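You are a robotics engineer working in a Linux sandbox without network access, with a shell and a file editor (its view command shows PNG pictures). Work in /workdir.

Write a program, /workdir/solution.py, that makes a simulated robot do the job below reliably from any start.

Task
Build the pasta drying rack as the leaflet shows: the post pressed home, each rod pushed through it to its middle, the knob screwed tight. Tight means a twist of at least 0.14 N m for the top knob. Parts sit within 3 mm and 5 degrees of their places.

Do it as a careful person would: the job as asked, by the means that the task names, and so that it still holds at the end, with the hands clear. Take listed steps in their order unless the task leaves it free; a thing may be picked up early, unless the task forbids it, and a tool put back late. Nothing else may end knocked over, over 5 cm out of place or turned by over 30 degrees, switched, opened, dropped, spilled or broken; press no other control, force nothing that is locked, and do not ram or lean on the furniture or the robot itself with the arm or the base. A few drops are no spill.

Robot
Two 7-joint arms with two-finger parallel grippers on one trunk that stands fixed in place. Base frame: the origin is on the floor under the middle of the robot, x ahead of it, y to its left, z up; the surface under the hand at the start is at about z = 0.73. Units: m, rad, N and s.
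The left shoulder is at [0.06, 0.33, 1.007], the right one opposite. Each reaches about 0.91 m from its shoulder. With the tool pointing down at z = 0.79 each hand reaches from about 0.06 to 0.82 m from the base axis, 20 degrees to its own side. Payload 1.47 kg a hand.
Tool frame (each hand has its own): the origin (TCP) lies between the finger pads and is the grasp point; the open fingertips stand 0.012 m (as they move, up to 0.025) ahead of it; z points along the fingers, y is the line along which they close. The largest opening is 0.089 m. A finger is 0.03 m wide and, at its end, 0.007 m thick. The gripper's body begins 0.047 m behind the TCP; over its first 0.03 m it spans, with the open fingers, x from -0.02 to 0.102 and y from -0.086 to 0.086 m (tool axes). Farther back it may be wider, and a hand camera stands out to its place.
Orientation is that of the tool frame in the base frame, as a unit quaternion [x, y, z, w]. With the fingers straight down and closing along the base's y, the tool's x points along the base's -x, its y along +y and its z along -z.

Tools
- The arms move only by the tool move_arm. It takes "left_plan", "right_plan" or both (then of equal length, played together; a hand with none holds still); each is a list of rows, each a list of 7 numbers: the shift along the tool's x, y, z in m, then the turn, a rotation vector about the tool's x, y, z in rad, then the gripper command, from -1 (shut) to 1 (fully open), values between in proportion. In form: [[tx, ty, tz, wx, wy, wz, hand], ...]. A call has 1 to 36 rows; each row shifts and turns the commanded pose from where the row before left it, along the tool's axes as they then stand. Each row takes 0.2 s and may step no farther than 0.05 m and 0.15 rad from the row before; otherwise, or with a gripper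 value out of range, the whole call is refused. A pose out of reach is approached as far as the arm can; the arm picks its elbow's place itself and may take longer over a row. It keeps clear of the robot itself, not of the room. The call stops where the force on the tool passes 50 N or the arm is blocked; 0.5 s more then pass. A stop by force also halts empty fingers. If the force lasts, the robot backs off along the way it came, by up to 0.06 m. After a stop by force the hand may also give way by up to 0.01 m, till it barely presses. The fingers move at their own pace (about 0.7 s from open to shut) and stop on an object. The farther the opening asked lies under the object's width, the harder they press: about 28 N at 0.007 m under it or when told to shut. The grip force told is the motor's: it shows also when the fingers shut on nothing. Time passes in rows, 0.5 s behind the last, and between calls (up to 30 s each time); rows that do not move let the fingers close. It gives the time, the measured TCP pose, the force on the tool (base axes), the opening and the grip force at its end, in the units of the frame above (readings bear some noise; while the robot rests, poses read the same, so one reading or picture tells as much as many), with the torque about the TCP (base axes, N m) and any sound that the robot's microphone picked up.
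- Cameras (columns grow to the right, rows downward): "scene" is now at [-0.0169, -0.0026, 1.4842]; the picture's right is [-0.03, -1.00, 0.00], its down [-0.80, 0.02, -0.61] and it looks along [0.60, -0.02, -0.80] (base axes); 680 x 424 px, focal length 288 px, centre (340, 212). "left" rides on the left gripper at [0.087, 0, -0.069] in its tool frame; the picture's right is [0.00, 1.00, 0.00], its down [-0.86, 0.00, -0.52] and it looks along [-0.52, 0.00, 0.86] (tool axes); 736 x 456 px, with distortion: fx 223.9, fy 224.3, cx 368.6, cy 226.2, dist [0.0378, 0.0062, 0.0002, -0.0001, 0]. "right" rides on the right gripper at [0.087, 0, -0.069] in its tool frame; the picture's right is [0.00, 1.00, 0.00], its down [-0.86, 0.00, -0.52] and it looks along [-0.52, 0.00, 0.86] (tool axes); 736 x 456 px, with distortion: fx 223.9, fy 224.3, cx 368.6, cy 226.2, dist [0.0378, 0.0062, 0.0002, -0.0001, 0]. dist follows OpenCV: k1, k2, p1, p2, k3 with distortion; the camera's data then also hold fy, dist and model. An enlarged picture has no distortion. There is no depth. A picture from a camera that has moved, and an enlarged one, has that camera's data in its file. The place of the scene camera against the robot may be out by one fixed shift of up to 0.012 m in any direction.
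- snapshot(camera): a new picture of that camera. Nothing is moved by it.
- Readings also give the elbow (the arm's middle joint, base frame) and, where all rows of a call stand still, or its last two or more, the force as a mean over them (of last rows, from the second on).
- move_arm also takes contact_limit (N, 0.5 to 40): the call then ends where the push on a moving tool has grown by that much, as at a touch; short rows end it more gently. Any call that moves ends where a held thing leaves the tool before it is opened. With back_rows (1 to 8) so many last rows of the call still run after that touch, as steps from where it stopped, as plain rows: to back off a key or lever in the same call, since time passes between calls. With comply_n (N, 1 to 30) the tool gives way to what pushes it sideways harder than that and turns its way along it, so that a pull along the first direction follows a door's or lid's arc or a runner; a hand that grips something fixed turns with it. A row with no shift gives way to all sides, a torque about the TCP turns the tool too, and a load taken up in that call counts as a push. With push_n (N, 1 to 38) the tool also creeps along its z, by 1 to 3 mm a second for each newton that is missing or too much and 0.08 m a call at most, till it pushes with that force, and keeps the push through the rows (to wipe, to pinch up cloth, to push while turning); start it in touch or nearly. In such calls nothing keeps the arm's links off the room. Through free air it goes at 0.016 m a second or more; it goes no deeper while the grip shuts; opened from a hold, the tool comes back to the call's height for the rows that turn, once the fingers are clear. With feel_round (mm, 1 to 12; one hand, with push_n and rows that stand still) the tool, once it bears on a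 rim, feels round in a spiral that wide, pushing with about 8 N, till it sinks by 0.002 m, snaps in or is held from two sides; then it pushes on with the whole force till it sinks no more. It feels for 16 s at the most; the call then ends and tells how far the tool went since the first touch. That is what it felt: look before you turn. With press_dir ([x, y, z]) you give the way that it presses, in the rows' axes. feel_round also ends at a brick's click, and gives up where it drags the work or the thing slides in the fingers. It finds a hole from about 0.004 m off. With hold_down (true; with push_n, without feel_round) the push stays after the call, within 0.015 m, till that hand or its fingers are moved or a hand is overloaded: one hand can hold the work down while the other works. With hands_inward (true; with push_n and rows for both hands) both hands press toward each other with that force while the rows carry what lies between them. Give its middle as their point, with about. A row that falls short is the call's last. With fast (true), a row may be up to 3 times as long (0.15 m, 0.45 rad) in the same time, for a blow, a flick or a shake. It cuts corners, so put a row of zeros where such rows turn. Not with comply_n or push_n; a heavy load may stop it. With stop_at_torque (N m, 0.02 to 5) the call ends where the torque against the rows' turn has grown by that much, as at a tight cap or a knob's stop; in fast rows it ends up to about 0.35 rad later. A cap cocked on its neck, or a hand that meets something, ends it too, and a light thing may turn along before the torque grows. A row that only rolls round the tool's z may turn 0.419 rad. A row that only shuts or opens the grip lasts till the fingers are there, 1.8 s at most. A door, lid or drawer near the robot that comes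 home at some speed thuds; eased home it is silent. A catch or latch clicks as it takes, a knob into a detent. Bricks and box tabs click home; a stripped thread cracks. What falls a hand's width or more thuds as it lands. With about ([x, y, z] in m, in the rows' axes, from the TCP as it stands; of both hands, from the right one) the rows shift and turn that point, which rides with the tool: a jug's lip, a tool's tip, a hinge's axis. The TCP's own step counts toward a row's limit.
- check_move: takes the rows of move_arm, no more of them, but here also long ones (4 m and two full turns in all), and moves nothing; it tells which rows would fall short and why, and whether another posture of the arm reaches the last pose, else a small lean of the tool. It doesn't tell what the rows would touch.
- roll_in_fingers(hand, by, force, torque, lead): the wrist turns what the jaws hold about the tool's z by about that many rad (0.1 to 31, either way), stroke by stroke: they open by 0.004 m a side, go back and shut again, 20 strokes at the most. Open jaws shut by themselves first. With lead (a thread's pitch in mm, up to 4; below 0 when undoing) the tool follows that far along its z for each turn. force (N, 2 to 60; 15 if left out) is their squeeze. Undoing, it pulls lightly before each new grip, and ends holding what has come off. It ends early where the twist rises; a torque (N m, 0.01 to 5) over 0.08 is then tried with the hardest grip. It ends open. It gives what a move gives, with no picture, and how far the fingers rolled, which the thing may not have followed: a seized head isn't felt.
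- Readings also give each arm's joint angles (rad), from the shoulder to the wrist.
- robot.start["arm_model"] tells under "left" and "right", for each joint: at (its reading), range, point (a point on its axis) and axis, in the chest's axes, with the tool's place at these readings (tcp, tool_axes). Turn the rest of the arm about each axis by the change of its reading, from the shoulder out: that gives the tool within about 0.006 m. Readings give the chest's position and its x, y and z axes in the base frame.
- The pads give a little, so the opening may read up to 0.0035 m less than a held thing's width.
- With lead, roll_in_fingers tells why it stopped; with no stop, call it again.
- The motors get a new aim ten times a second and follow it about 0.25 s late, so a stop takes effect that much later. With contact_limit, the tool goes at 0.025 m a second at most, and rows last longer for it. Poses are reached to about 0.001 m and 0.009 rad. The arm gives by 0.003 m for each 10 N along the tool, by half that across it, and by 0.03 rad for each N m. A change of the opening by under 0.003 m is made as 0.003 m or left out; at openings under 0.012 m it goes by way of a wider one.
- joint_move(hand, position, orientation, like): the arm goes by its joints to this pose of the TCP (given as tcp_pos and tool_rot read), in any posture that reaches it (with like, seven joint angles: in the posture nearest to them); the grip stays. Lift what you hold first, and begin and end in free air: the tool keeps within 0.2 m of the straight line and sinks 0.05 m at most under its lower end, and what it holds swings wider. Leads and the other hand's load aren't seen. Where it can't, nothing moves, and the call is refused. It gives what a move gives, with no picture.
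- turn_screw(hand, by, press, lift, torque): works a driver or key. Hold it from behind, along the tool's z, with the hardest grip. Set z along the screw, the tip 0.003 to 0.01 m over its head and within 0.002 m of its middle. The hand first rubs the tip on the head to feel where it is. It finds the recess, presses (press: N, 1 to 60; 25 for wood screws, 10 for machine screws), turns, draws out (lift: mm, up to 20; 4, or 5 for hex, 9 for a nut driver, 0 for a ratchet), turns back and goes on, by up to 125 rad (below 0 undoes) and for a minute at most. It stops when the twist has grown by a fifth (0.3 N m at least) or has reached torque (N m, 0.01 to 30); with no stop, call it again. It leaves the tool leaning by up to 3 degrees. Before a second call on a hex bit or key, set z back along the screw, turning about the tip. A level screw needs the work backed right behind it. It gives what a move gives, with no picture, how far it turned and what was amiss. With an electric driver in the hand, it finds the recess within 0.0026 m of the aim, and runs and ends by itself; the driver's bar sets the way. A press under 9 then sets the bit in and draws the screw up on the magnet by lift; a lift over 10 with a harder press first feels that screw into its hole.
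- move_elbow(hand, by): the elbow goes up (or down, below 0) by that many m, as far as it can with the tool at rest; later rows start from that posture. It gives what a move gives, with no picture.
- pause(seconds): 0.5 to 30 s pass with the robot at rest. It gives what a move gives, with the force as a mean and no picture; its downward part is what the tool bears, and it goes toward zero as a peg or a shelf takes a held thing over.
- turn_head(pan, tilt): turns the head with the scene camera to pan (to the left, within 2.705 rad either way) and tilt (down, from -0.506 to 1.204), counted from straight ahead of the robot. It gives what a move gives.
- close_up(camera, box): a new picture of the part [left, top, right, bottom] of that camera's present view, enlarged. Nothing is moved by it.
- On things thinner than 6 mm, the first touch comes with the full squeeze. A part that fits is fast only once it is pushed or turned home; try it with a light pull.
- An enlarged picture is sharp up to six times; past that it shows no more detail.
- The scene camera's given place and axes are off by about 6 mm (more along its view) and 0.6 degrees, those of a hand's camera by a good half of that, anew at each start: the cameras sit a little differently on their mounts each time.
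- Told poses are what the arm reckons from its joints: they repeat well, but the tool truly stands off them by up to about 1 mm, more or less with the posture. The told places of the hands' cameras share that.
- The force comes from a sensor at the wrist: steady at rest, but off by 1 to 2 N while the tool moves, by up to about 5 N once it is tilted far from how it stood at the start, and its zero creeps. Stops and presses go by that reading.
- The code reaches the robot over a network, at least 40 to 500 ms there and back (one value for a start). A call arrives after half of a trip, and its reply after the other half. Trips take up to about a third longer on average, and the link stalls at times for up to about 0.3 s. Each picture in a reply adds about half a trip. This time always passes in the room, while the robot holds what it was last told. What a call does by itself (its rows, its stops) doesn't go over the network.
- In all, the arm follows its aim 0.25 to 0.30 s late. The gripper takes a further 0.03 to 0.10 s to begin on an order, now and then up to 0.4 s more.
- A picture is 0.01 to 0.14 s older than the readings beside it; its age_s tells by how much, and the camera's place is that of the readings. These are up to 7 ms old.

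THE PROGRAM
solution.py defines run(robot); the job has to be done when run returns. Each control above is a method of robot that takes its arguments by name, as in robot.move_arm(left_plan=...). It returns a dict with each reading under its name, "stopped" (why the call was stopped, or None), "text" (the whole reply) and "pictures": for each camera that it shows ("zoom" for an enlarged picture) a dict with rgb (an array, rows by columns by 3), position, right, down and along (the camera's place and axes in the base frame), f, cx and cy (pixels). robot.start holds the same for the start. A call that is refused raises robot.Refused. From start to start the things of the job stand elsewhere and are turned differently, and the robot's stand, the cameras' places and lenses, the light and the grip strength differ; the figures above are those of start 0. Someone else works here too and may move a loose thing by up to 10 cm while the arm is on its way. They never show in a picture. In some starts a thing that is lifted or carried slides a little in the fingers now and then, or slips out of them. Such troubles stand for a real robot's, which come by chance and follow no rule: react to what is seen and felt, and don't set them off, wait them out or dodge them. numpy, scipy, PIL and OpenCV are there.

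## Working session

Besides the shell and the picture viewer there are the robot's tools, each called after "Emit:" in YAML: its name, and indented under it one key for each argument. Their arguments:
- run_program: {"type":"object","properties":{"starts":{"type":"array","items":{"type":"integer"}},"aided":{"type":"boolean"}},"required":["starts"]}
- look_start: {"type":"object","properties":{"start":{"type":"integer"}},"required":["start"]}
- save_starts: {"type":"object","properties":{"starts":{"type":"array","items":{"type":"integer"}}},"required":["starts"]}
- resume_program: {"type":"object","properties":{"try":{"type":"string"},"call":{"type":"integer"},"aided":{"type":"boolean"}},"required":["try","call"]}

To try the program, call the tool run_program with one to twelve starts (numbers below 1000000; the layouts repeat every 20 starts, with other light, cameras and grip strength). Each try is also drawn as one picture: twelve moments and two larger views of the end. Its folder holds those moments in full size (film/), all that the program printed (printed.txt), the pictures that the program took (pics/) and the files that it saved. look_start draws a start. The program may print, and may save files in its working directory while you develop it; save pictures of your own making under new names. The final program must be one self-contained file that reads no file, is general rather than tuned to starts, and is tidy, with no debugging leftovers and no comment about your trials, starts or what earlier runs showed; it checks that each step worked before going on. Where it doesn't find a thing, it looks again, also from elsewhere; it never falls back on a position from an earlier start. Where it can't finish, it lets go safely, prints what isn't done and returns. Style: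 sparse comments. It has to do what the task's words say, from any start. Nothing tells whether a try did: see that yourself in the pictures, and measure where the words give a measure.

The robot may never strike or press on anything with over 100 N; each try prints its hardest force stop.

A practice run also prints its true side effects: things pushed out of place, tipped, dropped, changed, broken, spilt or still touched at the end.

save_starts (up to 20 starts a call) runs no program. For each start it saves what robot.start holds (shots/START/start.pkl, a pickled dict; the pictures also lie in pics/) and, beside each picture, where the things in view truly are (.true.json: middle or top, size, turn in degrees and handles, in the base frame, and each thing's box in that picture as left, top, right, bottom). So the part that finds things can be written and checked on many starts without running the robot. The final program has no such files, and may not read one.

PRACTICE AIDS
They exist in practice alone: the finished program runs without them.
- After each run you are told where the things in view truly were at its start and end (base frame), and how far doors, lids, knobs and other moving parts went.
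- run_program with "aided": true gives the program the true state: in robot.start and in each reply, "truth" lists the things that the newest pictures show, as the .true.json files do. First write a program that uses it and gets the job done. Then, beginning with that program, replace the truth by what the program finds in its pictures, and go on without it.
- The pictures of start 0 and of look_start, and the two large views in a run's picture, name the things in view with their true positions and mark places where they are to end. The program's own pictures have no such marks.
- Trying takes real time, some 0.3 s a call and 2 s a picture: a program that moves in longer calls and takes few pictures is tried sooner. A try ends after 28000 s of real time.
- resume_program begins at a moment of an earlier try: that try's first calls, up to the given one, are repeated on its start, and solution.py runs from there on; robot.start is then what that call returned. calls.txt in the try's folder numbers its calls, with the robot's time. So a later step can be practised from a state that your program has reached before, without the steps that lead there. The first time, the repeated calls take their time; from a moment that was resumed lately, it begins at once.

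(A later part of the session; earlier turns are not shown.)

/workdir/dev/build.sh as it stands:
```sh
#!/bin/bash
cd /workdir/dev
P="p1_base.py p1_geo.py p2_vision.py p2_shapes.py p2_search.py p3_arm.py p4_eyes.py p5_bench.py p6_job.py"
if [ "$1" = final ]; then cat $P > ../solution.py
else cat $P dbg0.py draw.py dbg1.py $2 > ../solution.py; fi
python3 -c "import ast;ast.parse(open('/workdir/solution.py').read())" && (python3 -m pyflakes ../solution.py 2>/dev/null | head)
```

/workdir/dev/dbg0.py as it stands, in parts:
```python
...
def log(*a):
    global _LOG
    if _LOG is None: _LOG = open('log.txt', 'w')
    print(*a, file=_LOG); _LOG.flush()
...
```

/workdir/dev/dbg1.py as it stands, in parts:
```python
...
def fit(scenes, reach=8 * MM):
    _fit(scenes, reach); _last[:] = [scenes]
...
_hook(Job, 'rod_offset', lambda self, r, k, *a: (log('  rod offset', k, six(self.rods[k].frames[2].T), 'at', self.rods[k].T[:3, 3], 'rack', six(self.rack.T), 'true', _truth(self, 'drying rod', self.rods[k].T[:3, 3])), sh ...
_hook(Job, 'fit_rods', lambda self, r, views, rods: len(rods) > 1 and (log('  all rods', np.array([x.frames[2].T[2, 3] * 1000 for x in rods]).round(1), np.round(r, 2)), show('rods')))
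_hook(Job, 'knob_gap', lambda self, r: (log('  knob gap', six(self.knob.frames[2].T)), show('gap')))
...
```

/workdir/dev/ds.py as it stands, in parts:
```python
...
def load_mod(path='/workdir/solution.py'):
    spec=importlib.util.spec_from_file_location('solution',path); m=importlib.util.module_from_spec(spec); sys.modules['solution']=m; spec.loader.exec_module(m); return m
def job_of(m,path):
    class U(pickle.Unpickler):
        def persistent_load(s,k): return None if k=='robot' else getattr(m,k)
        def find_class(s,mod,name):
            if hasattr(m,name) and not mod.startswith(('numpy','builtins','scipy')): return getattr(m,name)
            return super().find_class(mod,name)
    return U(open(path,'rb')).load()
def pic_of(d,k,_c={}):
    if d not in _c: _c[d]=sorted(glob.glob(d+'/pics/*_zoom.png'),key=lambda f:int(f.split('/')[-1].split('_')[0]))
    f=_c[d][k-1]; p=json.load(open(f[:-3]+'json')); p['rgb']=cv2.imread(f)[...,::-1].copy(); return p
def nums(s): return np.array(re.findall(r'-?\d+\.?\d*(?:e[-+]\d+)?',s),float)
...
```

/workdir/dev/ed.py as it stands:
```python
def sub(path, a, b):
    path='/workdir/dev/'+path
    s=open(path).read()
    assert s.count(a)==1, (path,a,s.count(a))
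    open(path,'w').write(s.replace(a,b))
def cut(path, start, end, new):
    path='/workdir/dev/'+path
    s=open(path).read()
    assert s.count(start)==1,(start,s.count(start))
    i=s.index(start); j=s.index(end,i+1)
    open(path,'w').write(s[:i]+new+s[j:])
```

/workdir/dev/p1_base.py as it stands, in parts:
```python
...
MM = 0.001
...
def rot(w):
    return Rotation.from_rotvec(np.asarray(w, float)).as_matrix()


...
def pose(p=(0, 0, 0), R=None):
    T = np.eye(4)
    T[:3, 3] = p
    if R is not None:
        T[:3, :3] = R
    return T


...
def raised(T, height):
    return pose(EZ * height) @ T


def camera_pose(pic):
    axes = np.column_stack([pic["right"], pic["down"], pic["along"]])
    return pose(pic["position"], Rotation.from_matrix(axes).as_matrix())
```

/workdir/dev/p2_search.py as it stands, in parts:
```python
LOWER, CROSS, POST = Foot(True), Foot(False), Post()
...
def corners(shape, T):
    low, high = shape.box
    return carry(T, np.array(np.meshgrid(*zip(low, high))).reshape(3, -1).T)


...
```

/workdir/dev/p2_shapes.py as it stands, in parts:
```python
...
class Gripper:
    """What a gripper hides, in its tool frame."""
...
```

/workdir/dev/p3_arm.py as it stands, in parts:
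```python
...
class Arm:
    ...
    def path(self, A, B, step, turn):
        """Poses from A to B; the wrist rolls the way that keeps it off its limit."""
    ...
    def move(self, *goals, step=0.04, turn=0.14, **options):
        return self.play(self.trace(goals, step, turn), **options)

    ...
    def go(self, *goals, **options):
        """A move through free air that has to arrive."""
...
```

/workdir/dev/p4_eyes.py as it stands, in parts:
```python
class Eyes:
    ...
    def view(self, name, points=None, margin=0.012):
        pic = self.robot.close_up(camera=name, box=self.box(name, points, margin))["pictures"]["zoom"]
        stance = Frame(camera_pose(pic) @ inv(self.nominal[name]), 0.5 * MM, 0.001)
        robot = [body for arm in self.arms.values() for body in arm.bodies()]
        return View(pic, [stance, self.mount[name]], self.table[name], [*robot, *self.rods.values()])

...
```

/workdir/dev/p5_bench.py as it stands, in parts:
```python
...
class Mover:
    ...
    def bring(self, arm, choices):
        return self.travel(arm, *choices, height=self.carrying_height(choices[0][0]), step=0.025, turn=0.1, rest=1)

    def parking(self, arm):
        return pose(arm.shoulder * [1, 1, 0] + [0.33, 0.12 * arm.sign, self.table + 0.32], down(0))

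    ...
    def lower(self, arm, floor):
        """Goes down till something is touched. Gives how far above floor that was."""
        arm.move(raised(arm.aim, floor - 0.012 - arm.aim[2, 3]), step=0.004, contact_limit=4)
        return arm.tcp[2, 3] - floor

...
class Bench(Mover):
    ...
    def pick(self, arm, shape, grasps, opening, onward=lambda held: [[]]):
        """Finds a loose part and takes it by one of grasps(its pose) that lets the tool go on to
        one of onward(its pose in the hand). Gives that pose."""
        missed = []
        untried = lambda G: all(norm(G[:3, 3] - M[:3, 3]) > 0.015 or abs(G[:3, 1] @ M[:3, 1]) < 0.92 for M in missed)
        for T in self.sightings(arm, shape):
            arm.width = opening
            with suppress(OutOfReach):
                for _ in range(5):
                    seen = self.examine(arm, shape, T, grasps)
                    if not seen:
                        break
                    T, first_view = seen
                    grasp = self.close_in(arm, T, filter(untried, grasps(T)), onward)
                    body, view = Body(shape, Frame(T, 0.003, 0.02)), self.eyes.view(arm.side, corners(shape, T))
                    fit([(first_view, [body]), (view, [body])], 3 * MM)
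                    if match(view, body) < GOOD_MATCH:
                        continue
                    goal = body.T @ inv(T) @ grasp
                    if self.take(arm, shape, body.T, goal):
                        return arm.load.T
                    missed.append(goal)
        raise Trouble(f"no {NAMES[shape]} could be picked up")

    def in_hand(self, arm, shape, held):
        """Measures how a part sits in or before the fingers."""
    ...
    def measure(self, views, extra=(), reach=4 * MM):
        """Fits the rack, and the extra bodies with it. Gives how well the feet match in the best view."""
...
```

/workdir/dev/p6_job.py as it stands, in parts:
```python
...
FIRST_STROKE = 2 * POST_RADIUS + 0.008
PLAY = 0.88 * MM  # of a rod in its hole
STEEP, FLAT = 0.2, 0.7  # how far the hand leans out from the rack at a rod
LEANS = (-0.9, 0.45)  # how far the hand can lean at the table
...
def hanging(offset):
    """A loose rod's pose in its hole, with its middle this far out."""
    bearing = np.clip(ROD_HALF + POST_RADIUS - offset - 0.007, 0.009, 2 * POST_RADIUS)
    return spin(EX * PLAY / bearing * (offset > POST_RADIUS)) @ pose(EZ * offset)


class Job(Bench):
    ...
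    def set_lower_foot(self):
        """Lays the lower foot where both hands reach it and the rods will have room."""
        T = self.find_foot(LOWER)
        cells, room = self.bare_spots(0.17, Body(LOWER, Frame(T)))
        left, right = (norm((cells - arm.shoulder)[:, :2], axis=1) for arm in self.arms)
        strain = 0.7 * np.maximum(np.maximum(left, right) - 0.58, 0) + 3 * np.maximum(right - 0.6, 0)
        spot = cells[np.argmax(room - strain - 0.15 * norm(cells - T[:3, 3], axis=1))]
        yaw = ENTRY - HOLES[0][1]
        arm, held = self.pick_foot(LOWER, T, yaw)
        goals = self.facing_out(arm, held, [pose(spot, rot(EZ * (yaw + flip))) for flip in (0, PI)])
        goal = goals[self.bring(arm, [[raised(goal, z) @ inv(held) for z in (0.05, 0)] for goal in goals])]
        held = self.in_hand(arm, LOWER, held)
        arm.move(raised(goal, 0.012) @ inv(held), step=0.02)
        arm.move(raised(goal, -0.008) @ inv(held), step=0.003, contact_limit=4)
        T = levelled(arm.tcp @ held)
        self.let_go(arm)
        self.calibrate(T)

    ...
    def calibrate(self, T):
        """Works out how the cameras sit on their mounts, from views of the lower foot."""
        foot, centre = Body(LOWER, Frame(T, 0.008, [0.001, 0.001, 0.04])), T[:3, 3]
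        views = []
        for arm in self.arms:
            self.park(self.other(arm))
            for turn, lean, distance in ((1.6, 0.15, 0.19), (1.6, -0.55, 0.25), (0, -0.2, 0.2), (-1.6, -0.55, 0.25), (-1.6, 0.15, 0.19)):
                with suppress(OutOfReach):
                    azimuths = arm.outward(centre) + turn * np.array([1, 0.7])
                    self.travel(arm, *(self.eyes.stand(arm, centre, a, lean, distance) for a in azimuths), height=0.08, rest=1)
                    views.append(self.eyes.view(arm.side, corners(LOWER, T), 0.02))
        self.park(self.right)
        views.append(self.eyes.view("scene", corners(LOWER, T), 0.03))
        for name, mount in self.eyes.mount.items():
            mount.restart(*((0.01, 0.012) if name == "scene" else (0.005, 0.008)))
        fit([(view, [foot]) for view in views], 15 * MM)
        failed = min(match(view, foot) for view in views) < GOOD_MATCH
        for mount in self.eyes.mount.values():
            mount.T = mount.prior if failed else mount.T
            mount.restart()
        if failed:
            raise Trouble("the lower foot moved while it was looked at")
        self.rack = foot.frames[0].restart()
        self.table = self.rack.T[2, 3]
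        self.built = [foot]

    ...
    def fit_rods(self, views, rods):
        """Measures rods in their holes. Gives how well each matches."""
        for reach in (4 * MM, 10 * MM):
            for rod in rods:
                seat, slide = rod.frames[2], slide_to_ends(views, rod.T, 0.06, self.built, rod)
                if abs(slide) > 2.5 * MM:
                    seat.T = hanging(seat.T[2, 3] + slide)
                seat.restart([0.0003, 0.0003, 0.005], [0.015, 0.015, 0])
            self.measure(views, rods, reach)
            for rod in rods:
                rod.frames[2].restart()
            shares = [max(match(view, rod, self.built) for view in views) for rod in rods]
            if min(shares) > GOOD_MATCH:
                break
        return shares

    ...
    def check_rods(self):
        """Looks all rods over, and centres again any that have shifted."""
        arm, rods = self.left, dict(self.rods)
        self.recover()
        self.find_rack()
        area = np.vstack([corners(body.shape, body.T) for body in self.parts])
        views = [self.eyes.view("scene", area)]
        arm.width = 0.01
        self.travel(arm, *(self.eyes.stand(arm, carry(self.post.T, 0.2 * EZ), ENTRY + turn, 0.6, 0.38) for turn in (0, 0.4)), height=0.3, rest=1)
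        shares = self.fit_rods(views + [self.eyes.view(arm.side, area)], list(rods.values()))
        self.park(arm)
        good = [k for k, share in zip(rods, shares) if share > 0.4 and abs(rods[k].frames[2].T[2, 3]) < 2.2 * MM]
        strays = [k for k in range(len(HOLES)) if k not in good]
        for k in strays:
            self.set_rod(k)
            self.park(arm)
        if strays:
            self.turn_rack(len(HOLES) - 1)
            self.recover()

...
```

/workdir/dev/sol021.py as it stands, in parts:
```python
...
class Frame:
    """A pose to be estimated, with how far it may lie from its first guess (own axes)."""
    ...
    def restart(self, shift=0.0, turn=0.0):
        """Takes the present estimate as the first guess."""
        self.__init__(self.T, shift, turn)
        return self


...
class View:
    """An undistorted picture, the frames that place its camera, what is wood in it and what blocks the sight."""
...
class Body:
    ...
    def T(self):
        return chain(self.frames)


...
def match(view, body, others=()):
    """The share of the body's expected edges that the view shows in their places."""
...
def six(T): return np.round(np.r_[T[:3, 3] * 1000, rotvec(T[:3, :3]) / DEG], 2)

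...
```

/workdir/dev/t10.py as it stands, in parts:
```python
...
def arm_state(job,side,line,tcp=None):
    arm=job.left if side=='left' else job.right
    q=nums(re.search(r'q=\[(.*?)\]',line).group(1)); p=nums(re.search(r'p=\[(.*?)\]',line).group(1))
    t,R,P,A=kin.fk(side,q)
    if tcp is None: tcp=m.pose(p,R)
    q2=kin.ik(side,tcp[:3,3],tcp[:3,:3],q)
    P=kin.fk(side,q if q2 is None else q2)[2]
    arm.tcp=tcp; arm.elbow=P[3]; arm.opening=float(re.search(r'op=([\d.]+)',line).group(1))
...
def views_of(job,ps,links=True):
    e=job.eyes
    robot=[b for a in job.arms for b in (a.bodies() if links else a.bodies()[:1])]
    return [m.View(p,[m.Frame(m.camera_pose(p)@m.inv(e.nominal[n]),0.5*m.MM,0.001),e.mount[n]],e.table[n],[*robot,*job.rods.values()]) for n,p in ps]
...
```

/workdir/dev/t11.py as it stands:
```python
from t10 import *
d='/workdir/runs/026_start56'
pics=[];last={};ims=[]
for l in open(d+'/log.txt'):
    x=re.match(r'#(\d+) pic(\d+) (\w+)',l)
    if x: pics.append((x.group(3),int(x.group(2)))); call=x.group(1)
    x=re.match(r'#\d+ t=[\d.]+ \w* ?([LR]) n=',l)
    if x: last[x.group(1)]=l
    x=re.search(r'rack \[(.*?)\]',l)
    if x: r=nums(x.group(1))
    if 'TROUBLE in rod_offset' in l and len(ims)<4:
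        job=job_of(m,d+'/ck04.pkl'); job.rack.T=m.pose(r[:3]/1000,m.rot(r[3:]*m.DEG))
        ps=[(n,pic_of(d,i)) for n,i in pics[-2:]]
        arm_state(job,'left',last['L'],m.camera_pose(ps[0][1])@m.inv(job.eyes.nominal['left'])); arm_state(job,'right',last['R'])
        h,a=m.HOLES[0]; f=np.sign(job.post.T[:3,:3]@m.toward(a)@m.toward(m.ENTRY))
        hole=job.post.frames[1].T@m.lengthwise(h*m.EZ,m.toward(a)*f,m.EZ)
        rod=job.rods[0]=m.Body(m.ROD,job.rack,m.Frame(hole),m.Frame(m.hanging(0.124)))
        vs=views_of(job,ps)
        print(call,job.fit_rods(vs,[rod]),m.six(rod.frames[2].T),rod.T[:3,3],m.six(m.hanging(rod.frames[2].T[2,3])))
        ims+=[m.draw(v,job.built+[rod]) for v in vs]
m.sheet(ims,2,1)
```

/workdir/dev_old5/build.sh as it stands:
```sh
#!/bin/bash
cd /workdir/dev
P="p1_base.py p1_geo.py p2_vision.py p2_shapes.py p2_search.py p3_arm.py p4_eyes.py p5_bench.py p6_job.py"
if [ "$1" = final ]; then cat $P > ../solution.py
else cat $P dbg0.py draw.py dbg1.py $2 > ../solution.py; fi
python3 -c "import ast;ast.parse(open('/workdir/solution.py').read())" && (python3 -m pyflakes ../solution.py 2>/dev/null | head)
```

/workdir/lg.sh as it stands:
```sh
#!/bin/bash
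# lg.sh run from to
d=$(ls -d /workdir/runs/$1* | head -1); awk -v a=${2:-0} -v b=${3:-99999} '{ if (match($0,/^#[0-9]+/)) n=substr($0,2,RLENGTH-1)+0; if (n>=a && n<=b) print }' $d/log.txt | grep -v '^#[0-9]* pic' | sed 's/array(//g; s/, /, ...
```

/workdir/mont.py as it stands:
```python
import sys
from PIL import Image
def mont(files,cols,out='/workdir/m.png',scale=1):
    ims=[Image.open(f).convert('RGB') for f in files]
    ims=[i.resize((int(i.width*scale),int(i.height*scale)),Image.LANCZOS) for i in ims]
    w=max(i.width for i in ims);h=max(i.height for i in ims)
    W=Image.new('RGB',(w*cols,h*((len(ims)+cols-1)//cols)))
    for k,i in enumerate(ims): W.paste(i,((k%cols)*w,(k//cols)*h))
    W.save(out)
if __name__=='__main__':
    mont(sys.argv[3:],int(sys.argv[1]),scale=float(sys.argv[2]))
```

```bash
cd /workdir; python3 - <<'E'
import sys; sys.path.insert(0,'dev')
from ed import *
sub('p6_job.py','fit([(view, [foot]) for view in views], 15 * MM)','fit([(view, [foot]) for view in views], 35 * MM)')
sub('p6_job.py','''        goal = goals[self.bring(arm, [[raised(goal, z) @ inv(held) for z in (0.05, 0)] for goal in goals])]
        held = self.in_hand(arm, LOWER, held)
        arm.move(raised(goal, 0.012) @ inv(held), step=0.02)
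        arm.move(raised(goal, -0.008) @ inv(held), step=0.003, contact_limit=4)
''','''        goal = goals[self.bring(arm, [[raised(goal, z) @ inv(held) for z in (0.06, 0)] for goal in goals])]
        held = self.in_hand(arm, LOWER, held)
        arm.go(raised(goal, 0.03) @ inv(held), step=0.01, contact_limit=8)
        self.lower(arm, (goal @ inv(held))[2, 3] - 0.008)
''')
sub('p6_job.py','''goals[self.bring(arm, [[raised(goal, z) @ inv(held) for z in (0.05, 0)] for goal in goals])]
        held = self.in_hand(arm, CROSS, held)''','''goals[self.bring(arm, [[raised(goal, z) @ inv(held) for z in (0.06, 0)] for goal in goals])]
        held = self.in_hand(arm, CROSS, held)''')
sub('p5_bench.py','''                    fit([(first_view, [body]), (view, [body])], 3 * MM)
''','''                    if self.rack:
                        fit([(first_view, [body]), (view, [body])], 3 * MM)
                    else:  # views from two sides disagree till the cameras are calibrated
                        fit([(view, [body])], 20 * MM)
''')
E
dev/build.sh dev; ./lg.sh 026_start53 0 36 220 | grep -v check
```

```text
== step 0 lay the lower foot after call 0 cpu 1 wall 0
#2 t=6.2 L n=26 p=[0.3903,0.4501,1.05] F=[-0.2,0.0,0.3] T=[0.01,-0.04,0.0] op=0.0889/0.0 q=[-0.1,-0.4,-0.2,2.2,-0.1,1.4,-0.3] ey=0.33 
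#3 t=8.3 joint_move L n=0 p=[0.3898,0.4502,1.0503] F=[-0.1,-0.2,-0.3] T=[0.03,-0.03,-0.01] op=0.0889/0.0 q=[0.9,-0.8,-0.9,2.2,-0.6,1.6,0.2] ey=0.50 
#5 t=14.4 R n=25 p=[0.3902,-0.45,1.0505] F=[-0.1,0.3,-0.1] T=[-0.04,-0.01,0.0] op=0.0889/0.0 q=[0.4,-0.5,-0.6,2.2,-0.3,1.4,-0.1] ey=-0.40 
#6 t=15.8 joint_move R n=0 p=[0.3903,-0.4501,1.0501] F=[0.1,0.0,-0.2] T=[-0.01,0.02,0.0] op=0.0889/0.1 q=[0.8,-0.7,-0.8,2.2,-0.5,1.5,0.2] ey=-0.48 
 recognise lower foot far [ 0.7195 -0.4733 0.7449] axis [-0.01 -0.11 0.99] share 0.50
 d001
 recognise lower foot far [ 0.7007 -0.0344 0.7475] axis [ 0. -0. 1.] share 0.89
 recognise lower foot far [ 0.7003 -0.0344 0.748 ] axis [ 0. -0.01 1. ] share 0.89
 recognise lower foot far [ 0.7199 -0.4735 0.7445] axis [-0.01 -0.11 0.99] share 0.49
 d002
 recognise lower foot far [ 0.5756 -0.4761 0.7531] axis [ 0.2 -0.1 0.97] share 0.20
 d003
#16 t=31.7 R n=16 p=[0.6456,0.0163,0.9271] F=[-0.1,0.0,-0.3] T=[0.0,-0.02,-0.01] op=0.0889/0.1 q=[1.0,0.7,-0.6,1.3,0.1,1.1,2.1] ey=-0.15 
#17 t=32.9 R n=2 p=[0.6473,0.0154,0.9276] F=[-0.1,0.1,0.0] T=[-0.02,-0.01,-0.01] op=0.0889/0.1 q=[1.0,0.7,-0.6,1.3,0.1,1.1,2.1] ey=-0.15 
 recognise lower foot hand [ 0.698 -0.0368 0.7403] axis [-0.01 0. 1. ] share 0.96
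 examine lower foot ([698.15,-36.81,725.3 , -0.47, -0.15, 90.84]),[ 0.698 ,-0.0368, 0.7403]))
#21 t=41.9 R n=26 p=[0.6983,-0.0813,0.823] F=[-0.1,-0.2,0.0] T=[0.02,0.0,0.0] op=0.0889/0.1 q=[0.3,0.9,0.2,1.1,-0.2,1.1,-1.1] ey=-0.25 
#24 t=48.8 R n=27 p=[0.6474,0.0133,0.92] F=[0.2,-0.2,0.2] T=[0.04,0.04,-0.01] op=0.0889/0.0 q=[1.0,0.7,-0.5,1.3,0.1,1.1,2.2] ey=-0.15 
 recognise lower foot hand [ 0.6982 -0.037 0.7402] axis [-0.01 -0. 1. ] share 0.96
 examine lower foot ([698.29,-37.01,725.19, -0.31, -0.37, 90.88]),[ 0.6982,-0.037 , 0.7402]))
#28 t=58.0 R n=26 p=[0.6992,-0.0821,0.8224] F=[0.2,0.0,-0.1] T=[-0.01,0.04,-0.02] op=0.0889/0.1 q=[0.3,0.9,0.2,1.1,-0.2,1.1,-1.1] ey=-0.25 
#31 t=65.0 R n=27 p=[0.6472,0.0127,0.9194] F=[0.2,-0.5,-0.2] T=[0.07,0.04,0.0] op=0.0889/0.0 q=[1.0,0.7,-0.5,1.3,0.1,1.1,2.2] ey=-0.16 
 recognise lower foot hand [ 0.6981 -0.0368 0.7401] axis [-0.01 -0. 1. ] share 0.96
 examine lower foot ([698.2 ,-36.79,725.07, -0.28, -0.3 , 90.89]),[ 0.6981,-0.0368, 0.7401]))
#35 t=73.9 R n=26 p=[0.6992,-0.0812,0.8218] F=[0.3,-0.2,0.0] T=[0.02,0.05,-0.01] op=0.0889/0.1 q=[0.3,0.9,0.2,1.1,-0.2,1.1,-1.1] ey=-0.25 
```

```bash
cd /workdir/dev; cat > t13.py <<'E'
from ds import *
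m=load_mod(); d='/workdir/runs/026_start53'
pics=[];n=0
for l in open(d+'/log.txt'):
    x=re.match(r'#(\d+) pic(\d+) (\w+)',l)
    if x:
        if pics==['wait']:
            job=job_of(m,d+'/ck00.pkl'); e=job.eyes; p=pic_of(d,int(x.group(2)))
            v=m.View(p,[m.Frame(m.camera_pose(p)@m.inv(e.nominal['right']),0.5*m.MM,0.001),e.mount['right']],e.table['right'],[m.Body(m.Gripper(0.089),m.Frame(m.camera_pose(p)@m.inv(e.nominal['right'])))])
            b=m.Body(m.LOWER,m.Frame(T,0.003,0.02)); m.fit([(v,[b])],0.02)
            print(x.group(1),round(m.match(v,b),2),m.six(T),m.six(b.T)); n+=1
            if n>3: break
        pics=[]
    x=re.match(r'  examine lower foot \(array\(\[(.*?)\]',l)
    if x: r=nums(x.group(1)); T=m.pose(r[:3]/1000,m.rot(r[3:]*m.DEG)); pics=['wait']
E
python3 t13.py; cd ..; for s in 41 43 46 47 50 57 59; do echo "== $s"; cat runs/026_start$s/printed.txt | head -5; grep -c . runs/026_start$s/calls.txt; grep "all rods\|knob gap\|== end" runs/026_start$s/log.txt | cut -c1-200; grep -h "heard" runs/026_start$s/log.txt | sed "s/.*\['heard/heard/" | cut -c1-60 | sort | uniq -c; done
```

```text
22 0.69 [698.15 -36.81 725.3   -0.47  -0.15  90.84] [690.86 -42.72 726.6   -1.92   1.21  90.65]
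29 0.7 [698.29 -37.01 725.19  -0.31  -0.37  90.88] [690.91 -42.8  726.6   -1.82   1.01  90.63]
36 0.75 [698.2  -36.79 725.07  -0.28  -0.3   90.89] [692.26 -39.4  732.14  -0.15   0.36  90.77]
43 0.71 [697.93 -37.02 724.94  -0.3   -0.32  90.86] [690.6  -42.8  726.42  -1.26   1.69  91.04]
== 41
the rack is built
715
  all rods [-0.9 -1.3 -1.1 -0.9 -0.1 -0.9  0.3 -1.  -0.2] [0.88 0.87 0.89 0.9  0.91 0.91 0.93 0.92 0.9 ]
  knob gap [-0.02  0.01  7.35  0.05 -0.26 -0.  ]
  knob gap [-0.02  0.01  1.31 -0.15 -0.18  0.  ]
  all rods [ 6.2 -1.2 -1.  -0.8 -0.4  6.4  0.2 -1.5 -0.9] [0.81 0.9  0.9  0.89 0.91 0.75 0.92 0.89 0.85]
== end cpu 66 wall 2648
      1 heard: snap']
== 43
the rack is built
747
  all rods [-1.1 -1.1 -0.3 10.6 -0.3 -0.6 -1.  -0.3 -0.6] [0.88 0.91 0.91 0.82 0.92 0.88 0.82 0.93 0.88]
  knob gap [-0.06 -0.05  7.44 -0.23  0.04  0.  ]
  knob gap [-0.03 -0.03  1.67  0.05  0.3  -0.  ]
  all rods [-0.8 -0.5  0.2  0.4 -0.1 -0.2 -1.3 -1.   1.3] [0.9  0.9  0.88 0.9  0.93 0.87 0.89 0.83 0.89]
== end cpu 71 wall 2386
      1 heard: snap']
== 46
the rack is built
704
  all rods [ 0.1 -1.1 -1.1 -0.7 -0.2  0.1 -0.4  0.1  0.3] [0.9  0.92 0.91 0.91 0.92 0.92 0.91 0.94 0.9 ]
  knob gap [-0.02  0.02  7.56  0.09 -0.04 -0.  ]
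  knob gap [-0.    0.06  1.5  -0.02 -0.08  0.  ]
  all rods [ 0.  -0.9 -1.1 -0.9 -0.2 -0.  -0.4 -0.3  0.2] [0.91 0.91 0.92 0.93 0.91 0.92 0.92 0.93 0.8 ]
== end cpu 68 wall 2511
      1 heard: snap']
== 47
the rack is built
696
  all rods [ 0.7  0.1 -0.2 -1.  -1.  -0.3 -0.4  0.2  0.3] [0.89 0.91 0.91 0.92 0.93 0.89 0.86 0.92 0.9 ]
  knob gap [ 0.   -0.07  7.49  0.04 -0.14  0.  ]
  knob gap [ 0.   -0.04  1.17  0.1   0.04  0.  ]
  all rods [ 0.7  0.4 -0.1 -1.4 -1.  -0.4 -0.6 -0.2  1.2] [0.91 0.93 0.9  0.9  0.93 0.89 0.86 0.91 0.86]
== end cpu 69 wall 2302
      1 heard: snap']
== 50
the rack is built
678
  all rods [-0.6 -0.  -1.1 -0.8 -0.7 -1.4 -0.1 -0.4  0. ] [0.87 0.92 0.92 0.93 0.91 0.85 0.82 0.91 0.85]
  knob gap [ 0.03  0.03  7.34  0.09  0.25 -0.  ]
  knob gap [0.04 0.04 1.28 0.35 0.03 0.  ]
  all rods [-0.4  0.  -0.8 -0.6 -0.5 -1.5 -0.3 -0.7 -0.7] [0.86 0.91 0.88 0.92 0.9  0.86 0.81 0.91 0.88]
== end cpu 72 wall 2173
      1 heard: snap']
== 57
the rack is built
707
  all rods [-0.   0.  -0.3 -0.7 -0.3 -0.2  0.1 -0.2 -0. ] [0.87 0.93 0.92 0.93 0.93 0.89 0.81 0.91 0.88]
  knob gap [-0.02  0.01  7.41  0.04 -0.03 -0.  ]
  knob gap [-0.02  0.05  1.4   0.1   0.41 -0.  ]
  all rods [-0.2 -0.1 -0.5 -0.8 -0.4 -0.   0.2 -0.1  0.4] [0.88 0.91 0.9  0.9  0.93 0.88 0.83 0.9  0.83]
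== end cpu 70 wall 2385
      1 heard: snap']
== 59
the rack is built
678
  all rods [ 0.3 -0.2 -0.7 -0.6 -1.3 -0.3 -0.3 -0.1 -0.6] [0.84 0.91 0.9  0.94 0.9  0.89 0.8  0.92 0.85]
  knob gap [ 0.02 -0.07  7.56  0.   -0.    0.  ]
  knob gap [ 0.02 -0.01  1.6  -0.03 -0.22 -0.  ]
  all rods [ 0.5 -0.  -0.6 -0.8 -1.5 -0.4 -0.2 -0.4  0. ] [0.89 0.9  0.91 0.94 0.9  0.88 0.83 0.91 0.83]
== end cpu 68 wall 2107
      1 heard: snap']
```

```bash
cd /workdir/dev; sed -i 's/m.Frame(T,0.003,0.02)/m.Frame(T,0.012,0.02)/' t13.py; python3 t13.py; cd ..; grep "rod offset\|all rods\|== step 1[3-6]" runs/026_start41/log.txt | tail -12 | cut -c1-230; grep "rod offset\|all rods\|== step 1[3-6]" runs/026_start43/log.txt | tail -9 | cut -c1-230; grep -A1 "all rods" runs/026_start41/log.txt | cut -c1-100;  grep -A1 "all rods" runs/026_start43/log.txt | cut -c1-100
```

```text
22 0.84 [698.15 -36.81 725.3   -0.47  -0.15  90.84] [690.56 -45.19 726.15  -0.94   0.94  90.72]
29 0.86 [698.29 -37.01 725.19  -0.31  -0.37  90.88] [690.54 -46.39 725.71  -0.43   0.77  90.81]
36 0.85 [698.2  -36.79 725.07  -0.28  -0.3   90.89] [690.5  -45.99 725.7   -0.54   0.81  90.77]
43 0.86 [697.93 -37.02 724.94  -0.3   -0.32  90.86] [690.29 -45.8  725.73  -0.64   0.8   90.78]
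  rod offset 7 [ 0.07 -0.03 -0.8   0.12  0.39 -0.  ] at [0.49   0.0333 1.0184] rack [ 489.89   34.06  729.14   -0.02    0.01 -141.83] true [0.49, 0.034, 1.018]
  rod offset 8 [ -0.02  -3.05 124.46   1.8   -0.25  -0.  ] at [0.4731 0.1579 1.0352] rack [ 489.08   34.52  729.36   -0.02    0.02 -162.59] true [0.474, 0.158, 1.035]
  rod offset 8 [-0.01  0.01 -0.29  0.15 -0.12 -0.  ] at [0.4892 0.0343 1.0382] rack [ 488.92   34.53  729.35   -0.06   -0.01 -162.59] true [0.49, 0.034, 1.038]
== step 13 check the rods after call 589 cpu 56 wall 2082
  all rods [-0.9 -1.3 -1.1 -0.9 -0.1 -0.9  0.3 -1.  -0.2] [0.88 0.87 0.89 0.9  0.91 0.91 0.93 0.92 0.9 ]
== step 14 check the post after call 607 cpu 58 wall 2133
== step 15 screw the knob tight after call 608 cpu 58 wall 2134
  rod offset 8 [-0.28 -0.03 -0.19  0.12 -0.07  0.  ] at [0.4895 0.0339 1.0383] rack [ 488.92   34.09  729.48   -0.07    0.01 -162.56] true [0.49, 0.034, 1.038]
== step 16 look the rack over after call 657 cpu 62 wall 2482
  all rods [ 6.2 -1.2 -1.  -0.8 -0.4  6.4  0.2 -1.5 -0.9] [0.81 0.9  0.9  0.89 0.91 0.75 0.92 0.89 0.85]
  rod offset 0 [ 0.2  -0.06  0.57  0.11  0.32  0.  ] at [0.4898 0.0321 0.8816] rack [ 489.85   31.54  729.19   -0.15    0.   -178.59] true [0.49, 0.033, 0.882]
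  rod offset 5 [-0.15 -0.26 -1.    0.19  1.81 -0.01] at [0.4909 0.0291 0.979 ] rack [ 490.43   30.2   729.05   -0.07    0.07 -114.08] true [0.491, 0.03, 0.979]
  rod offset 8 [ 0.04 -0.01 -0.94 -0.02 -0.24 -0.  ] at [ 0.4993 -0.0536  1.0377] rack [498.97 -52.59 728.84   0.01   0.03  20.76] true [0.5, -0.055, 1.038]
== step 13 check the rods after call 620 cpu 60 wall 1833
  all rods [-1.1 -1.1 -0.3 10.6 -0.3 -0.6 -1.  -0.3 -0.6] [0.88 0.91 0.91 0.82 0.92 0.88 0.82 0.93 0.88]
  rod offset 3 [-0.19  0.09  0.5   0.04 -1.52 -0.  ] at [ 0.4958 -0.052   0.9397] rack [495.31 -52.32 728.52  -0.01   0.06 -84.35] true [0.496, -0.053, 0.94]
== step 14 check the post after call 679 cpu 65 wall 2018
== step 15 screw the knob tight after call 680 cpu 65 wall 2019
  rod offset 8 [-0.07 -0.06  1.17 -0.01 -1.43 -0.  ] at [ 0.4951 -0.0491  1.0374] rack [ 495.37  -50.07  728.62   -0.01    0.03 -148.55] true [0.495, -0.05, 1.038]
== step 16 look the rack over after call 729 cpu 69 wall 2362
  all rods [-0.8 -0.5  0.2  0.4 -0.1 -0.2 -1.3 -1.   1.3] [0.9  0.9  0.88 0.9  0.93 0.87 0.89 0.83 0.89]
  all rods [-0.9 -1.3 -1.1 -0.9 -0.1 -0.9  0.3 -1.  -0.2] [0.88 0.87 0.89 0.9  0.91 0.91 0.93 0.92 0
  d071 rods [[0.89, 0.92, 0.87, 0.9], [0.9, 0.9, 0.83, 0.88]]
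--
  all rods [ 6.2 -1.2 -1.  -0.8 -0.4  6.4  0.2 -1.5 -0.9] [0.81 0.9  0.9  0.89 0.91 0.75 0.92 0.89 0
  d084 rods [[0.54, 0.96, 0.78, 0.85], [0.53, 0.9, 0.75, 0.76]]
  all rods [-1.1 -1.1 -0.3 10.6 -0.3 -0.6 -1.  -0.3 -0.6] [0.88 0.91 0.91 0.82 0.92 0.88 0.82 0.93 0
  d077 rods [[0.9, 0.93, 0.83, 0.88], [0.91, 0.72, 0.74, 0.83]]
--
  all rods [-0.8 -0.5  0.2  0.4 -0.1 -0.2 -1.3 -1.   1.3] [0.9  0.9  0.88 0.9  0.93 0.87 0.89 0.83 0
  d092 rods [[0.52, 0.88, 0.76, 0.89], [0.48, 0.86, 0.71, 0.85]]
```

```bash
cd /workdir; python3 - <<'E'
import sys; sys.path.insert(0,'dev')
from ed import *
sub('p5_bench.py','''                    body, view = Body(shape, Frame(T, 0.003, 0.02)), self.eyes.view(arm.side, corners(shape, T))
                    if self.rack:
                        fit([(first_view, [body]), (view, [body])], 3 * MM)
                    else:  # views from two sides disagree till the cameras are calibrated
                        fit([(view, [body])], 20 * MM)
''','''                    body, view = Body(shape, Frame(T, 0.003, 0.02)), self.eyes.view(arm.side, corners(shape, T))
                    if self.rack:
                        fit([(first_view, [body]), (view, [body])], 3 * MM)
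                    else:  # views from two sides disagree till the cameras are calibrated
                        body.frames[0].restart(0.012, 0.02)
                        fit([(view, [body])], 20 * MM)
''')
E
dev/build.sh dev; python3 mont.py 2 1 runs/026_start41/d071_rods_0.jpg runs/026_start41/d071_rods_1.jpg runs/026_start41/d084_rods_0.jpg runs/026_start41/d084_rods_1.jpg; ./lg.sh 026_start41 640 660 260 | grep -v "check\|route"
```

```text
#640 t=1166.6 R n=10 contact_limit=3 p=[0.4876,0.036,1.0964] F=[-0.9,-0.3,0.2] T=[0.02,-0.11,0.03] op=0.0328/28.5 q=[0.8,0.3,-0.1,1.2,0.0,1.6,1.3] ey=-0.23 ['stopped in row 7 (right hand): touch']
#641 t=1168.0 R n=1 p=[0.4877,0.036,1.0963] F=[-0.9,-0.15,0.05] T=[0.04,-0.11,0.03] op=0.048/0.1 q=[0.8,0.3,-0.1,1.2,0.0,1.6,1.3] ey=-0.23 
 knob gap [-0.02 0.01 7.35 0.05 -0.26 -0. ]
 d080 gap [[0.0,0.0,0.89,0.85],[0.87,0.91,0.81,0.88]]
#644 t=1170.8 R n=3 contact_limit=8 p=[0.4899,0.0352,1.0963] F=[-0.88,-0.05,-0.03] T=[0.03,-0.15,0.02] op=0.048/0.1 q=[0.8,0.3,-0.1,1.2,0.0,1.6,1.3] ey=-0.23 
 trim [-0.12 -0.46 -0.21 -0.04 0.25 0.28]
#646 t=1175.2 L n=16 p=[0.4471,0.2279,1.1241] F=[0.2,-0.2,0.3] T=[0.05,0.03,-0.03] op=0.0285/0.0 q=[0.5,-0.6,-0.4,2.3,0.4,1.0,2.0] ey=0.40 
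 rod offset 8 [-0.28 -0.03 -0.19 0.12 -0.07 0. ] at [0.4895 0.0339 1.0383] rack [ 488.92 34.09 729.48 -0.07 0.01 -162.56] true [0.49,0.034,1.038]
 d081 offset [[0.94,0.76,0.78,0.84],[0.84,0.91,0.72,0.85]]
#649 t=1178.5 L n=4 p=[0.4638,0.2332,1.0437] F=[0.1,-0.3,0.5] T=[0.07,0.01,-0.03] op=0.0285/0.1 q=[0.6,-0.4,-0.7,2.3,0.5,1.1,1.5] ey=0.40 
#650 t=1182.8 L n=7 contact_limit=6 p=[0.4725,0.1636,1.0436] F=[0.2,-0.15,0.34] T=[0.03,0.0,-0.03] op=0.0285/0.1 q=[0.7,-0.3,-0.6,2.3,0.6,1.0,1.6] ey=0.38 
#651 t=1184.1 L n=1 p=[0.4725,0.1636,1.0436] F=[0.21,-0.12,0.35] T=[0.04,0.02,-0.05] op=0.0172/0.0 q=[0.7,-0.3,-0.6,2.3,0.6,1.0,1.6] ey=0.38 
#652 t=1246.6 roll_in_fingers R n=0 by=15.71 torque=0.1 lead=1.0 p=[0.489,0.0355,1.0949] F=[-0.74,-0.11,-0.23] T=[0.02,-0.12,0.03] op=0.0488/0.2 q=[0.6,0.3,0.1,1.3,-0.0,1.6,1.3] ey=-0.24 ['fingers rolled: 15.708','strokes: 6']
#653 t=1310.2 roll_in_fingers R n=0 by=15.71 torque=0.1 lead=1.0 p=[0.4891,0.0351,1.0928] F=[-0.51,0.28,0.0] T=[-0.01,-0.07,0.03] op=0.0488/0.1 q=[0.6,0.3,0.1,1.3,-0.1,1.6,1.3] ey=-0.24 ['fingers rolled: 15.708','strokes: 6']
#654 t=1346.4 roll_in_fingers R n=0 by=15.71 torque=0.1 lead=1.0 p=[0.4895,0.0341,1.0921] F=[-1.02,0.2,-0.3] T=[-0.01,-0.17,0.02] op=0.0491/0.0 q=[0.5,0.3,0.3,1.3,-0.1,1.5,0.1] ey=-0.25 ['fingers rolled: 5.899','strokes: 4','stopped: the twist at the wrist ros
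 knob gap [-0.02 0.01 1.31 -0.15 -0.18 0. ]
 d082 gap [[0.0,0.0,0.91,0.91],[0.88,0.9,0.78,0.79]]
#657 t=1360.8 roll_in_fingers R n=0 by=1.0 torque=0.22 lead=1.0 p=[0.4894,0.0342,1.0921] F=[-1.06,-0.05,-0.24] T=[0.02,-0.17,0.02] op=0.048/0.1 q=[0.5,0.3,0.3,1.3,-0.1,1.6,0.4] ey=-0.25 ['fingers rolled: 0.017','strokes: 2','stopped: the twist at the wrist ros
== step 16 look the rack over after call 657 cpu 62 wall 2482
#658 t=1362.2 pause L n=0 seconds=0.5 p=[0.4726,0.1634,1.0435] F=[0.2,-0.01,0.66] T=[0.06,-0.02,-0.04] op=0.0172/0.1 q=[0.7,-0.3,-0.5,2.3,0.6,1.0,1.6] ey=0.38 
#658 t=1362.2 pause R n=0 seconds=0.5 p=[0.4894,0.0342,1.0921] F=[-1.02,-0.06,-0.21] T=[0.0,-0.16,0.02] op=0.048/0.2 q=[0.5,0.3,0.3,1.3,-0.1,1.6,0.4] ey=-0.25 
#659 t=1363.4 L n=1 p=[0.4726,0.1634,1.0435] F=[0.19,0.0,0.68] T=[0.07,0.01,-0.06] op=0.0371/0.0 q=[0.7,-0.3,-0.5,2.3,0.6,1.0,1.6] ey=0.38 
#660 t=1364.7 L n=2 p=[0.4674,0.2018,1.0891] F=[-0.1,-0.4,0.8] T=[0.12,-0.02,-0.02] op=0.0371/0.1 q=[0.6,-0.4,-0.6,2.2,0.5,1.2,1.6] ey=0.39 
```

View /workdir/m.png

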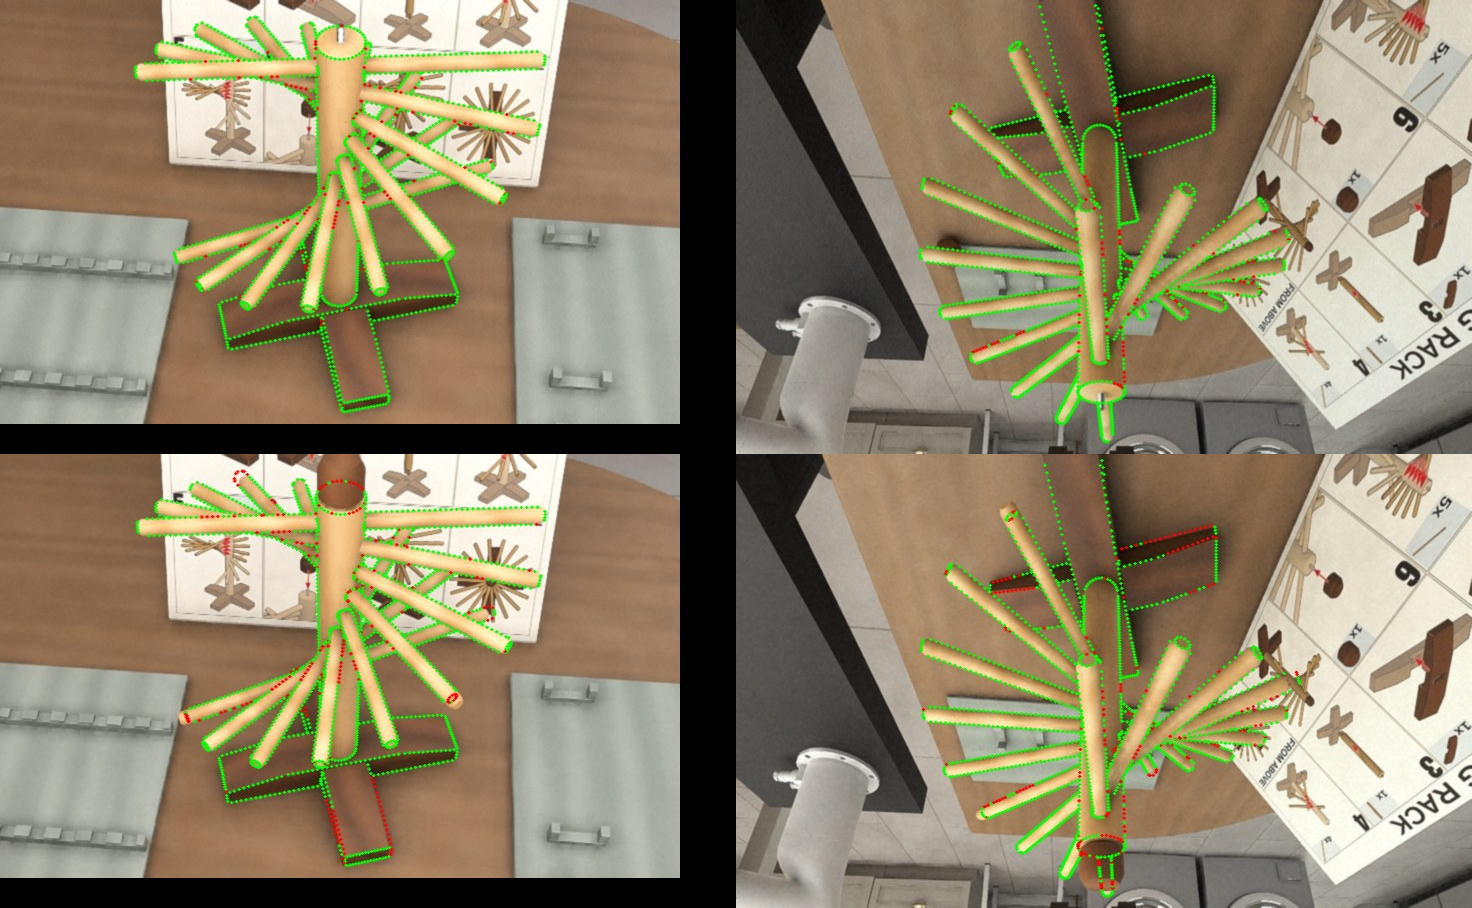

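```bash
cd /workdir/dev; cat > t14.py <<'E'
from t10 import *
def checks(runs):
    for d in runs:
        pics=[];last={};step=0;cks=sorted(glob.glob(d+'/ck*.pkl'))
        for l in open(d+'/log.txt'):
            x=re.match(r'#(\d+) pic(\d+) (\w+)',l)
            if x: pics.append((x.group(3),int(x.group(2)))); call=x.group(1)
            x=re.match(r'#\d+ t=[\d.]+ \w* ?([LR]) n=',l)
            if x: last[x.group(1)]=l
            if l.startswith('== step'): step=int(l.split()[2])
            x=re.search(r'find rack \[(.*?)\]',l)
            if x: r=nums(x.group(1))
            if l.startswith('  all rods'):
                def make():
                    job=job_of(m,cks[step]); job.rack.T=m.pose(r[:3]/1000,m.rot(r[3:]*m.DEG))
                    ps=[(n,pic_of(d,i)) for n,i in pics[-2:]]
                    arm_state(job,'right',last['R'])
                    job.left.tcp=job.parking(job.left); job.left.elbow=np.array([0.1,0.48,1.25])
                    v0=views_of(job,ps[:1])
                    arm_state(job,'left',last['L'],m.camera_pose(ps[1][1])@m.inv(job.eyes.nominal['left']))
                    return job,v0+views_of(job,ps[1:])
                yield d[-7:]+'#'+call,make
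for tag,make in checks(sorted(glob.glob('/workdir/runs/026_*'))):
    for variant in (0,1):
      for shift in (0,0.006):
        job,vs=make(); rods=list(job.rods.values())
        for rod in rods[::2]: rod.frames[2].T=rod.frames[2].T@m.pose(m.EZ*shift)
        if variant:
            for rod in rods: rod.frames[2].restart(0,[0.015,0.015,0])
            job.measure(vs,rods)
        sh=job.fit_rods(vs,rods)
        o=np.array([x.frames[2].T[2,3]*1000 for x in rods]).round(1)
        if np.abs(o).max()>2: print(tag,variant,shift,o,np.round(min(sh),2),flush=True)
E
time python3 t14.py
```

```text
start41#674 0 0 [ 6.2 -1.2 -1.  -0.8 -0.4 12.   0.3 -1.5 -0.9] 0.77
start41#674 0 0.006 [ 6.2 -1.2 -1.1 -0.8  2.6 12.1  0.3 -1.5 -0.9] 0.77
start43#637 0 0 [-1.1 -1.1 -0.3 10.3 -0.3 -0.5 -1.  -0.3 -0.6] 0.81
start43#637 0 0.006 [-1.1 -1.1 -0.3 10.4 -0.3 -0.6 -1.  -0.3 -0.6] 0.82
start50#675 0 0.006 [ 3.5 -0.1 -0.9 -0.7 -0.5 -1.5 -0.1 -0.6 -0.6] 0.8
real	2m15.554s
user	2m54.688s
sys	0m0.353s
```

```bash
cd /workdir; python3 - <<'E'
import sys; sys.path.insert(0,'dev')
from ed import *
sub('p6_job.py','''        for reach in (4 * MM, 10 * MM):
            for rod in rods:
                seat, slide''','''        for reach in (4 * MM, 10 * MM):
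            for rod in rods:
                rod.frames[2].restart(0, [0.015, 0.015, 0])
            self.measure(views, rods, reach)
            for rod in rods:
                seat, slide''')
E
dev/build.sh dev; cd dev; sed -i "s/x=re.search(r'rack \\\\\[(.\*?)\\\\\]',l)/x=re.search(r'rack \\\\[( *\\\\d\\\\d\\\\d.*?)\\\\]',l)/" t11.py; grep -n "re.search" t11.py; python3 t11.py
cat > t15.py <<'E'
from t10 import *
res=[]
for d in sorted(glob.glob('/workdir/runs/026_*'))[::2]:
    pics=[];last={};step=0;cks=sorted(glob.glob(d+'/ck*.pkl'))
    for l in open(d+'/log.txt'):
        x=re.match(r'#(\d+) pic(\d+) (\w+)',l)
        if x: pics.append((x.group(3),int(x.group(2)))); call=x.group(1)
        x=re.match(r'#\d+ t=[\d.]+ \w* ?([LR]) n=',l)
        if x: last[x.group(1)]=l
        if l.startswith('== step'): step=int(l.split()[2])
        x=re.match(r'  rod offset (\d) \[(.*?)\] at \[(.*?)\] rack \[(.*?)\] true \[(.*?)\]',l)
        if x and 4<=step<=12:
            k=int(x.group(1)); job=job_of(m,cks[step+1]); r=nums(x.group(4)); job.rack.T=m.pose(r[:3]/1000,m.rot(r[3:]*m.DEG))
            ps=[(n,pic_of(d,i)) for n,i in pics[-2:]]
            arm_state(job,'left',last['L'],m.camera_pose(ps[0][1])@m.inv(job.eyes.nominal['left'])); arm_state(job,'right',last['R'])
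            got=nums(x.group(2))[2]/1000; e=np.random.choice([0,0.005,-0.012])
            rod=job.rods[k]; rod.frames[2].T=m.hanging(got+e)
            sh,=job.fit_rods(views_of(job,ps),[rod]); new=rod.frames[2].T[2,3]
            res.append((new-got,sh))
            if abs(new-got)>0.001 or sh<0.7: print(d[-7:],call,k,e,round(got*1000,1),round(new*1000,1),round(sh,2),flush=True)
res=np.array(res); print(len(res),np.abs(res[:,0]).max(),res[:,1].min())
E
time python3 t15.py
```

```text
9:    x=re.search(r'rack \[( *\d\d\d.*?)\]',l)
207 [np.float64(0.7687074829931972)] [  0.37  -8.93 144.86   5.19   0.16   0.  ] [ 0.5685 -0.0251  0.8728] [  0.    -7.9  144.65   3.12   0.     0.  ]
233 [np.float64(0.6986301369863014)] [ -0.31 -16.48 171.01   5.57   0.14   0.01] [0.566  0.0008 0.8659] [  0.   -16.69 170.19   5.6    0.     0.  ]
54 0.0001836610660485155 0.8135593220338984
real	0m41.265s
user	0m39.771s
sys	0m0.225s
```

```bash
cd /workdir; python3 - <<'E'
import sys; sys.path.insert(0,'dev')
from ed import *
sub('p6_job.py','''            for rod in rods:
                rod.frames[2].restart(0, [0.015, 0.015, 0])
            self.measure(views, rods, reach)
            for rod in rods:
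                seat, slide''','''            for rod in rods:
                seat, slide''')
sub('p6_job.py','seat.restart([0.0003, 0.0003, 0.005], [0.015, 0.015, 0])','seat.restart([0.0003, 0.0003, 0.005], SWAY)')
sub('p6_job.py','''PLAY = 0.88 * MM  # of a rod in its hole
''','''PLAY, SWAY = 0.88 * MM, [0.015, 0.015, 0]  # of a rod in its hole
''')
sub('p6_job.py','''        shares = self.fit_rods(views + [self.eyes.view(arm.side, area)], list(rods.values()))
''','''        views.append(self.eyes.view(arm.side, area))
        for rod in rods.values():
            rod.frames[2].restart(0, SWAY)
        self.measure(views, rods.values())
        shares = self.fit_rods(views, rods.values())
''')
E
sed -i 's/rods: len(rods) > 1/rods: len(rods) > 1/' dev/dbg1.py; dev/build.sh dev; cd dev; python3 t11.py; cat x2.py | head -30; cat x4.py
```

```text
207 [np.float64(0.84375)] [  0.41 -10.09 153.64   5.13  -0.11  -0.  ] [ 0.5676 -0.0164  0.8716] [  0.  -15.  152.9   5.6   0.    0. ]
233 [np.float64(0.684931506849315)] [ -0.31 -16.49 171.07   5.59   0.12   0.01] [0.566  0.0009 0.8659] [  0.   -16.7  170.26   5.6    0.     0.  ]
def exp(job):
    r = job.robot
    job.rods = job.eyes.rods = dict(enumerate(job.built[3:])); job.built = job.built[:3]
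    job.built[1].frames[1].restart([0.0004, 0.0004, 0], [0, 0, 0.015])
    for a in (job.left, job.right):
        a.read(r.start); a.aim = a.tcp.copy()
    job.right.width = 0; job.left.width = 0.01
    job.right.grip(0.048)
    job.knob = Body(KNOB, job.rack, Frame(pose(EZ * (FOOT[2] + POST_HEIGHT))), Frame(pose(EZ * 0.0075)))
    job.work(15)
    r.snapshot(camera='scene')
RESUME = ('016_start6', 13, 668, exp)
# practice harness: three rods only, and the program's own hand lets parts fall once, to exercise the recovery
def _run(robot):
    job = Job(robot)
    HOLES[:] = [HOLES[0], HOLES[4], HOLES[8]]
    rs = np.random.RandomState(int(abs(robot.start['left_tcp_pos'][0] * 1e4 + robot.start['pictures']['scene']['rgb'].sum())) % 100000)
    todo = [ROD, KNOB] + [[POST], [CROSS], []][rs.randint(3)]
    _bring = Mover.bring
    def bring(self, arm, choices):
        if arm.load.shape in todo:
            todo.remove(arm.load.shape)
            h = rs.uniform(0.03, 0.1)
            arm.move(pose(EZ * h + rs.uniform(-0.015, 0.015, 3)) @ arm.aim @ spin(EZ * rs.uniform(-0.2, 0.2)))
            log('  TEST DROP', NAMES[arm.load.shape], h)
            arm.grip(arm.opening + 0.015); arm.grip(0)
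            raise Trouble(f'test drop {NAMES[arm.load.shape]} {h:.2f}')
        return _bring(self, arm, choices)
    Mover.bring = bring
    job.work()
```

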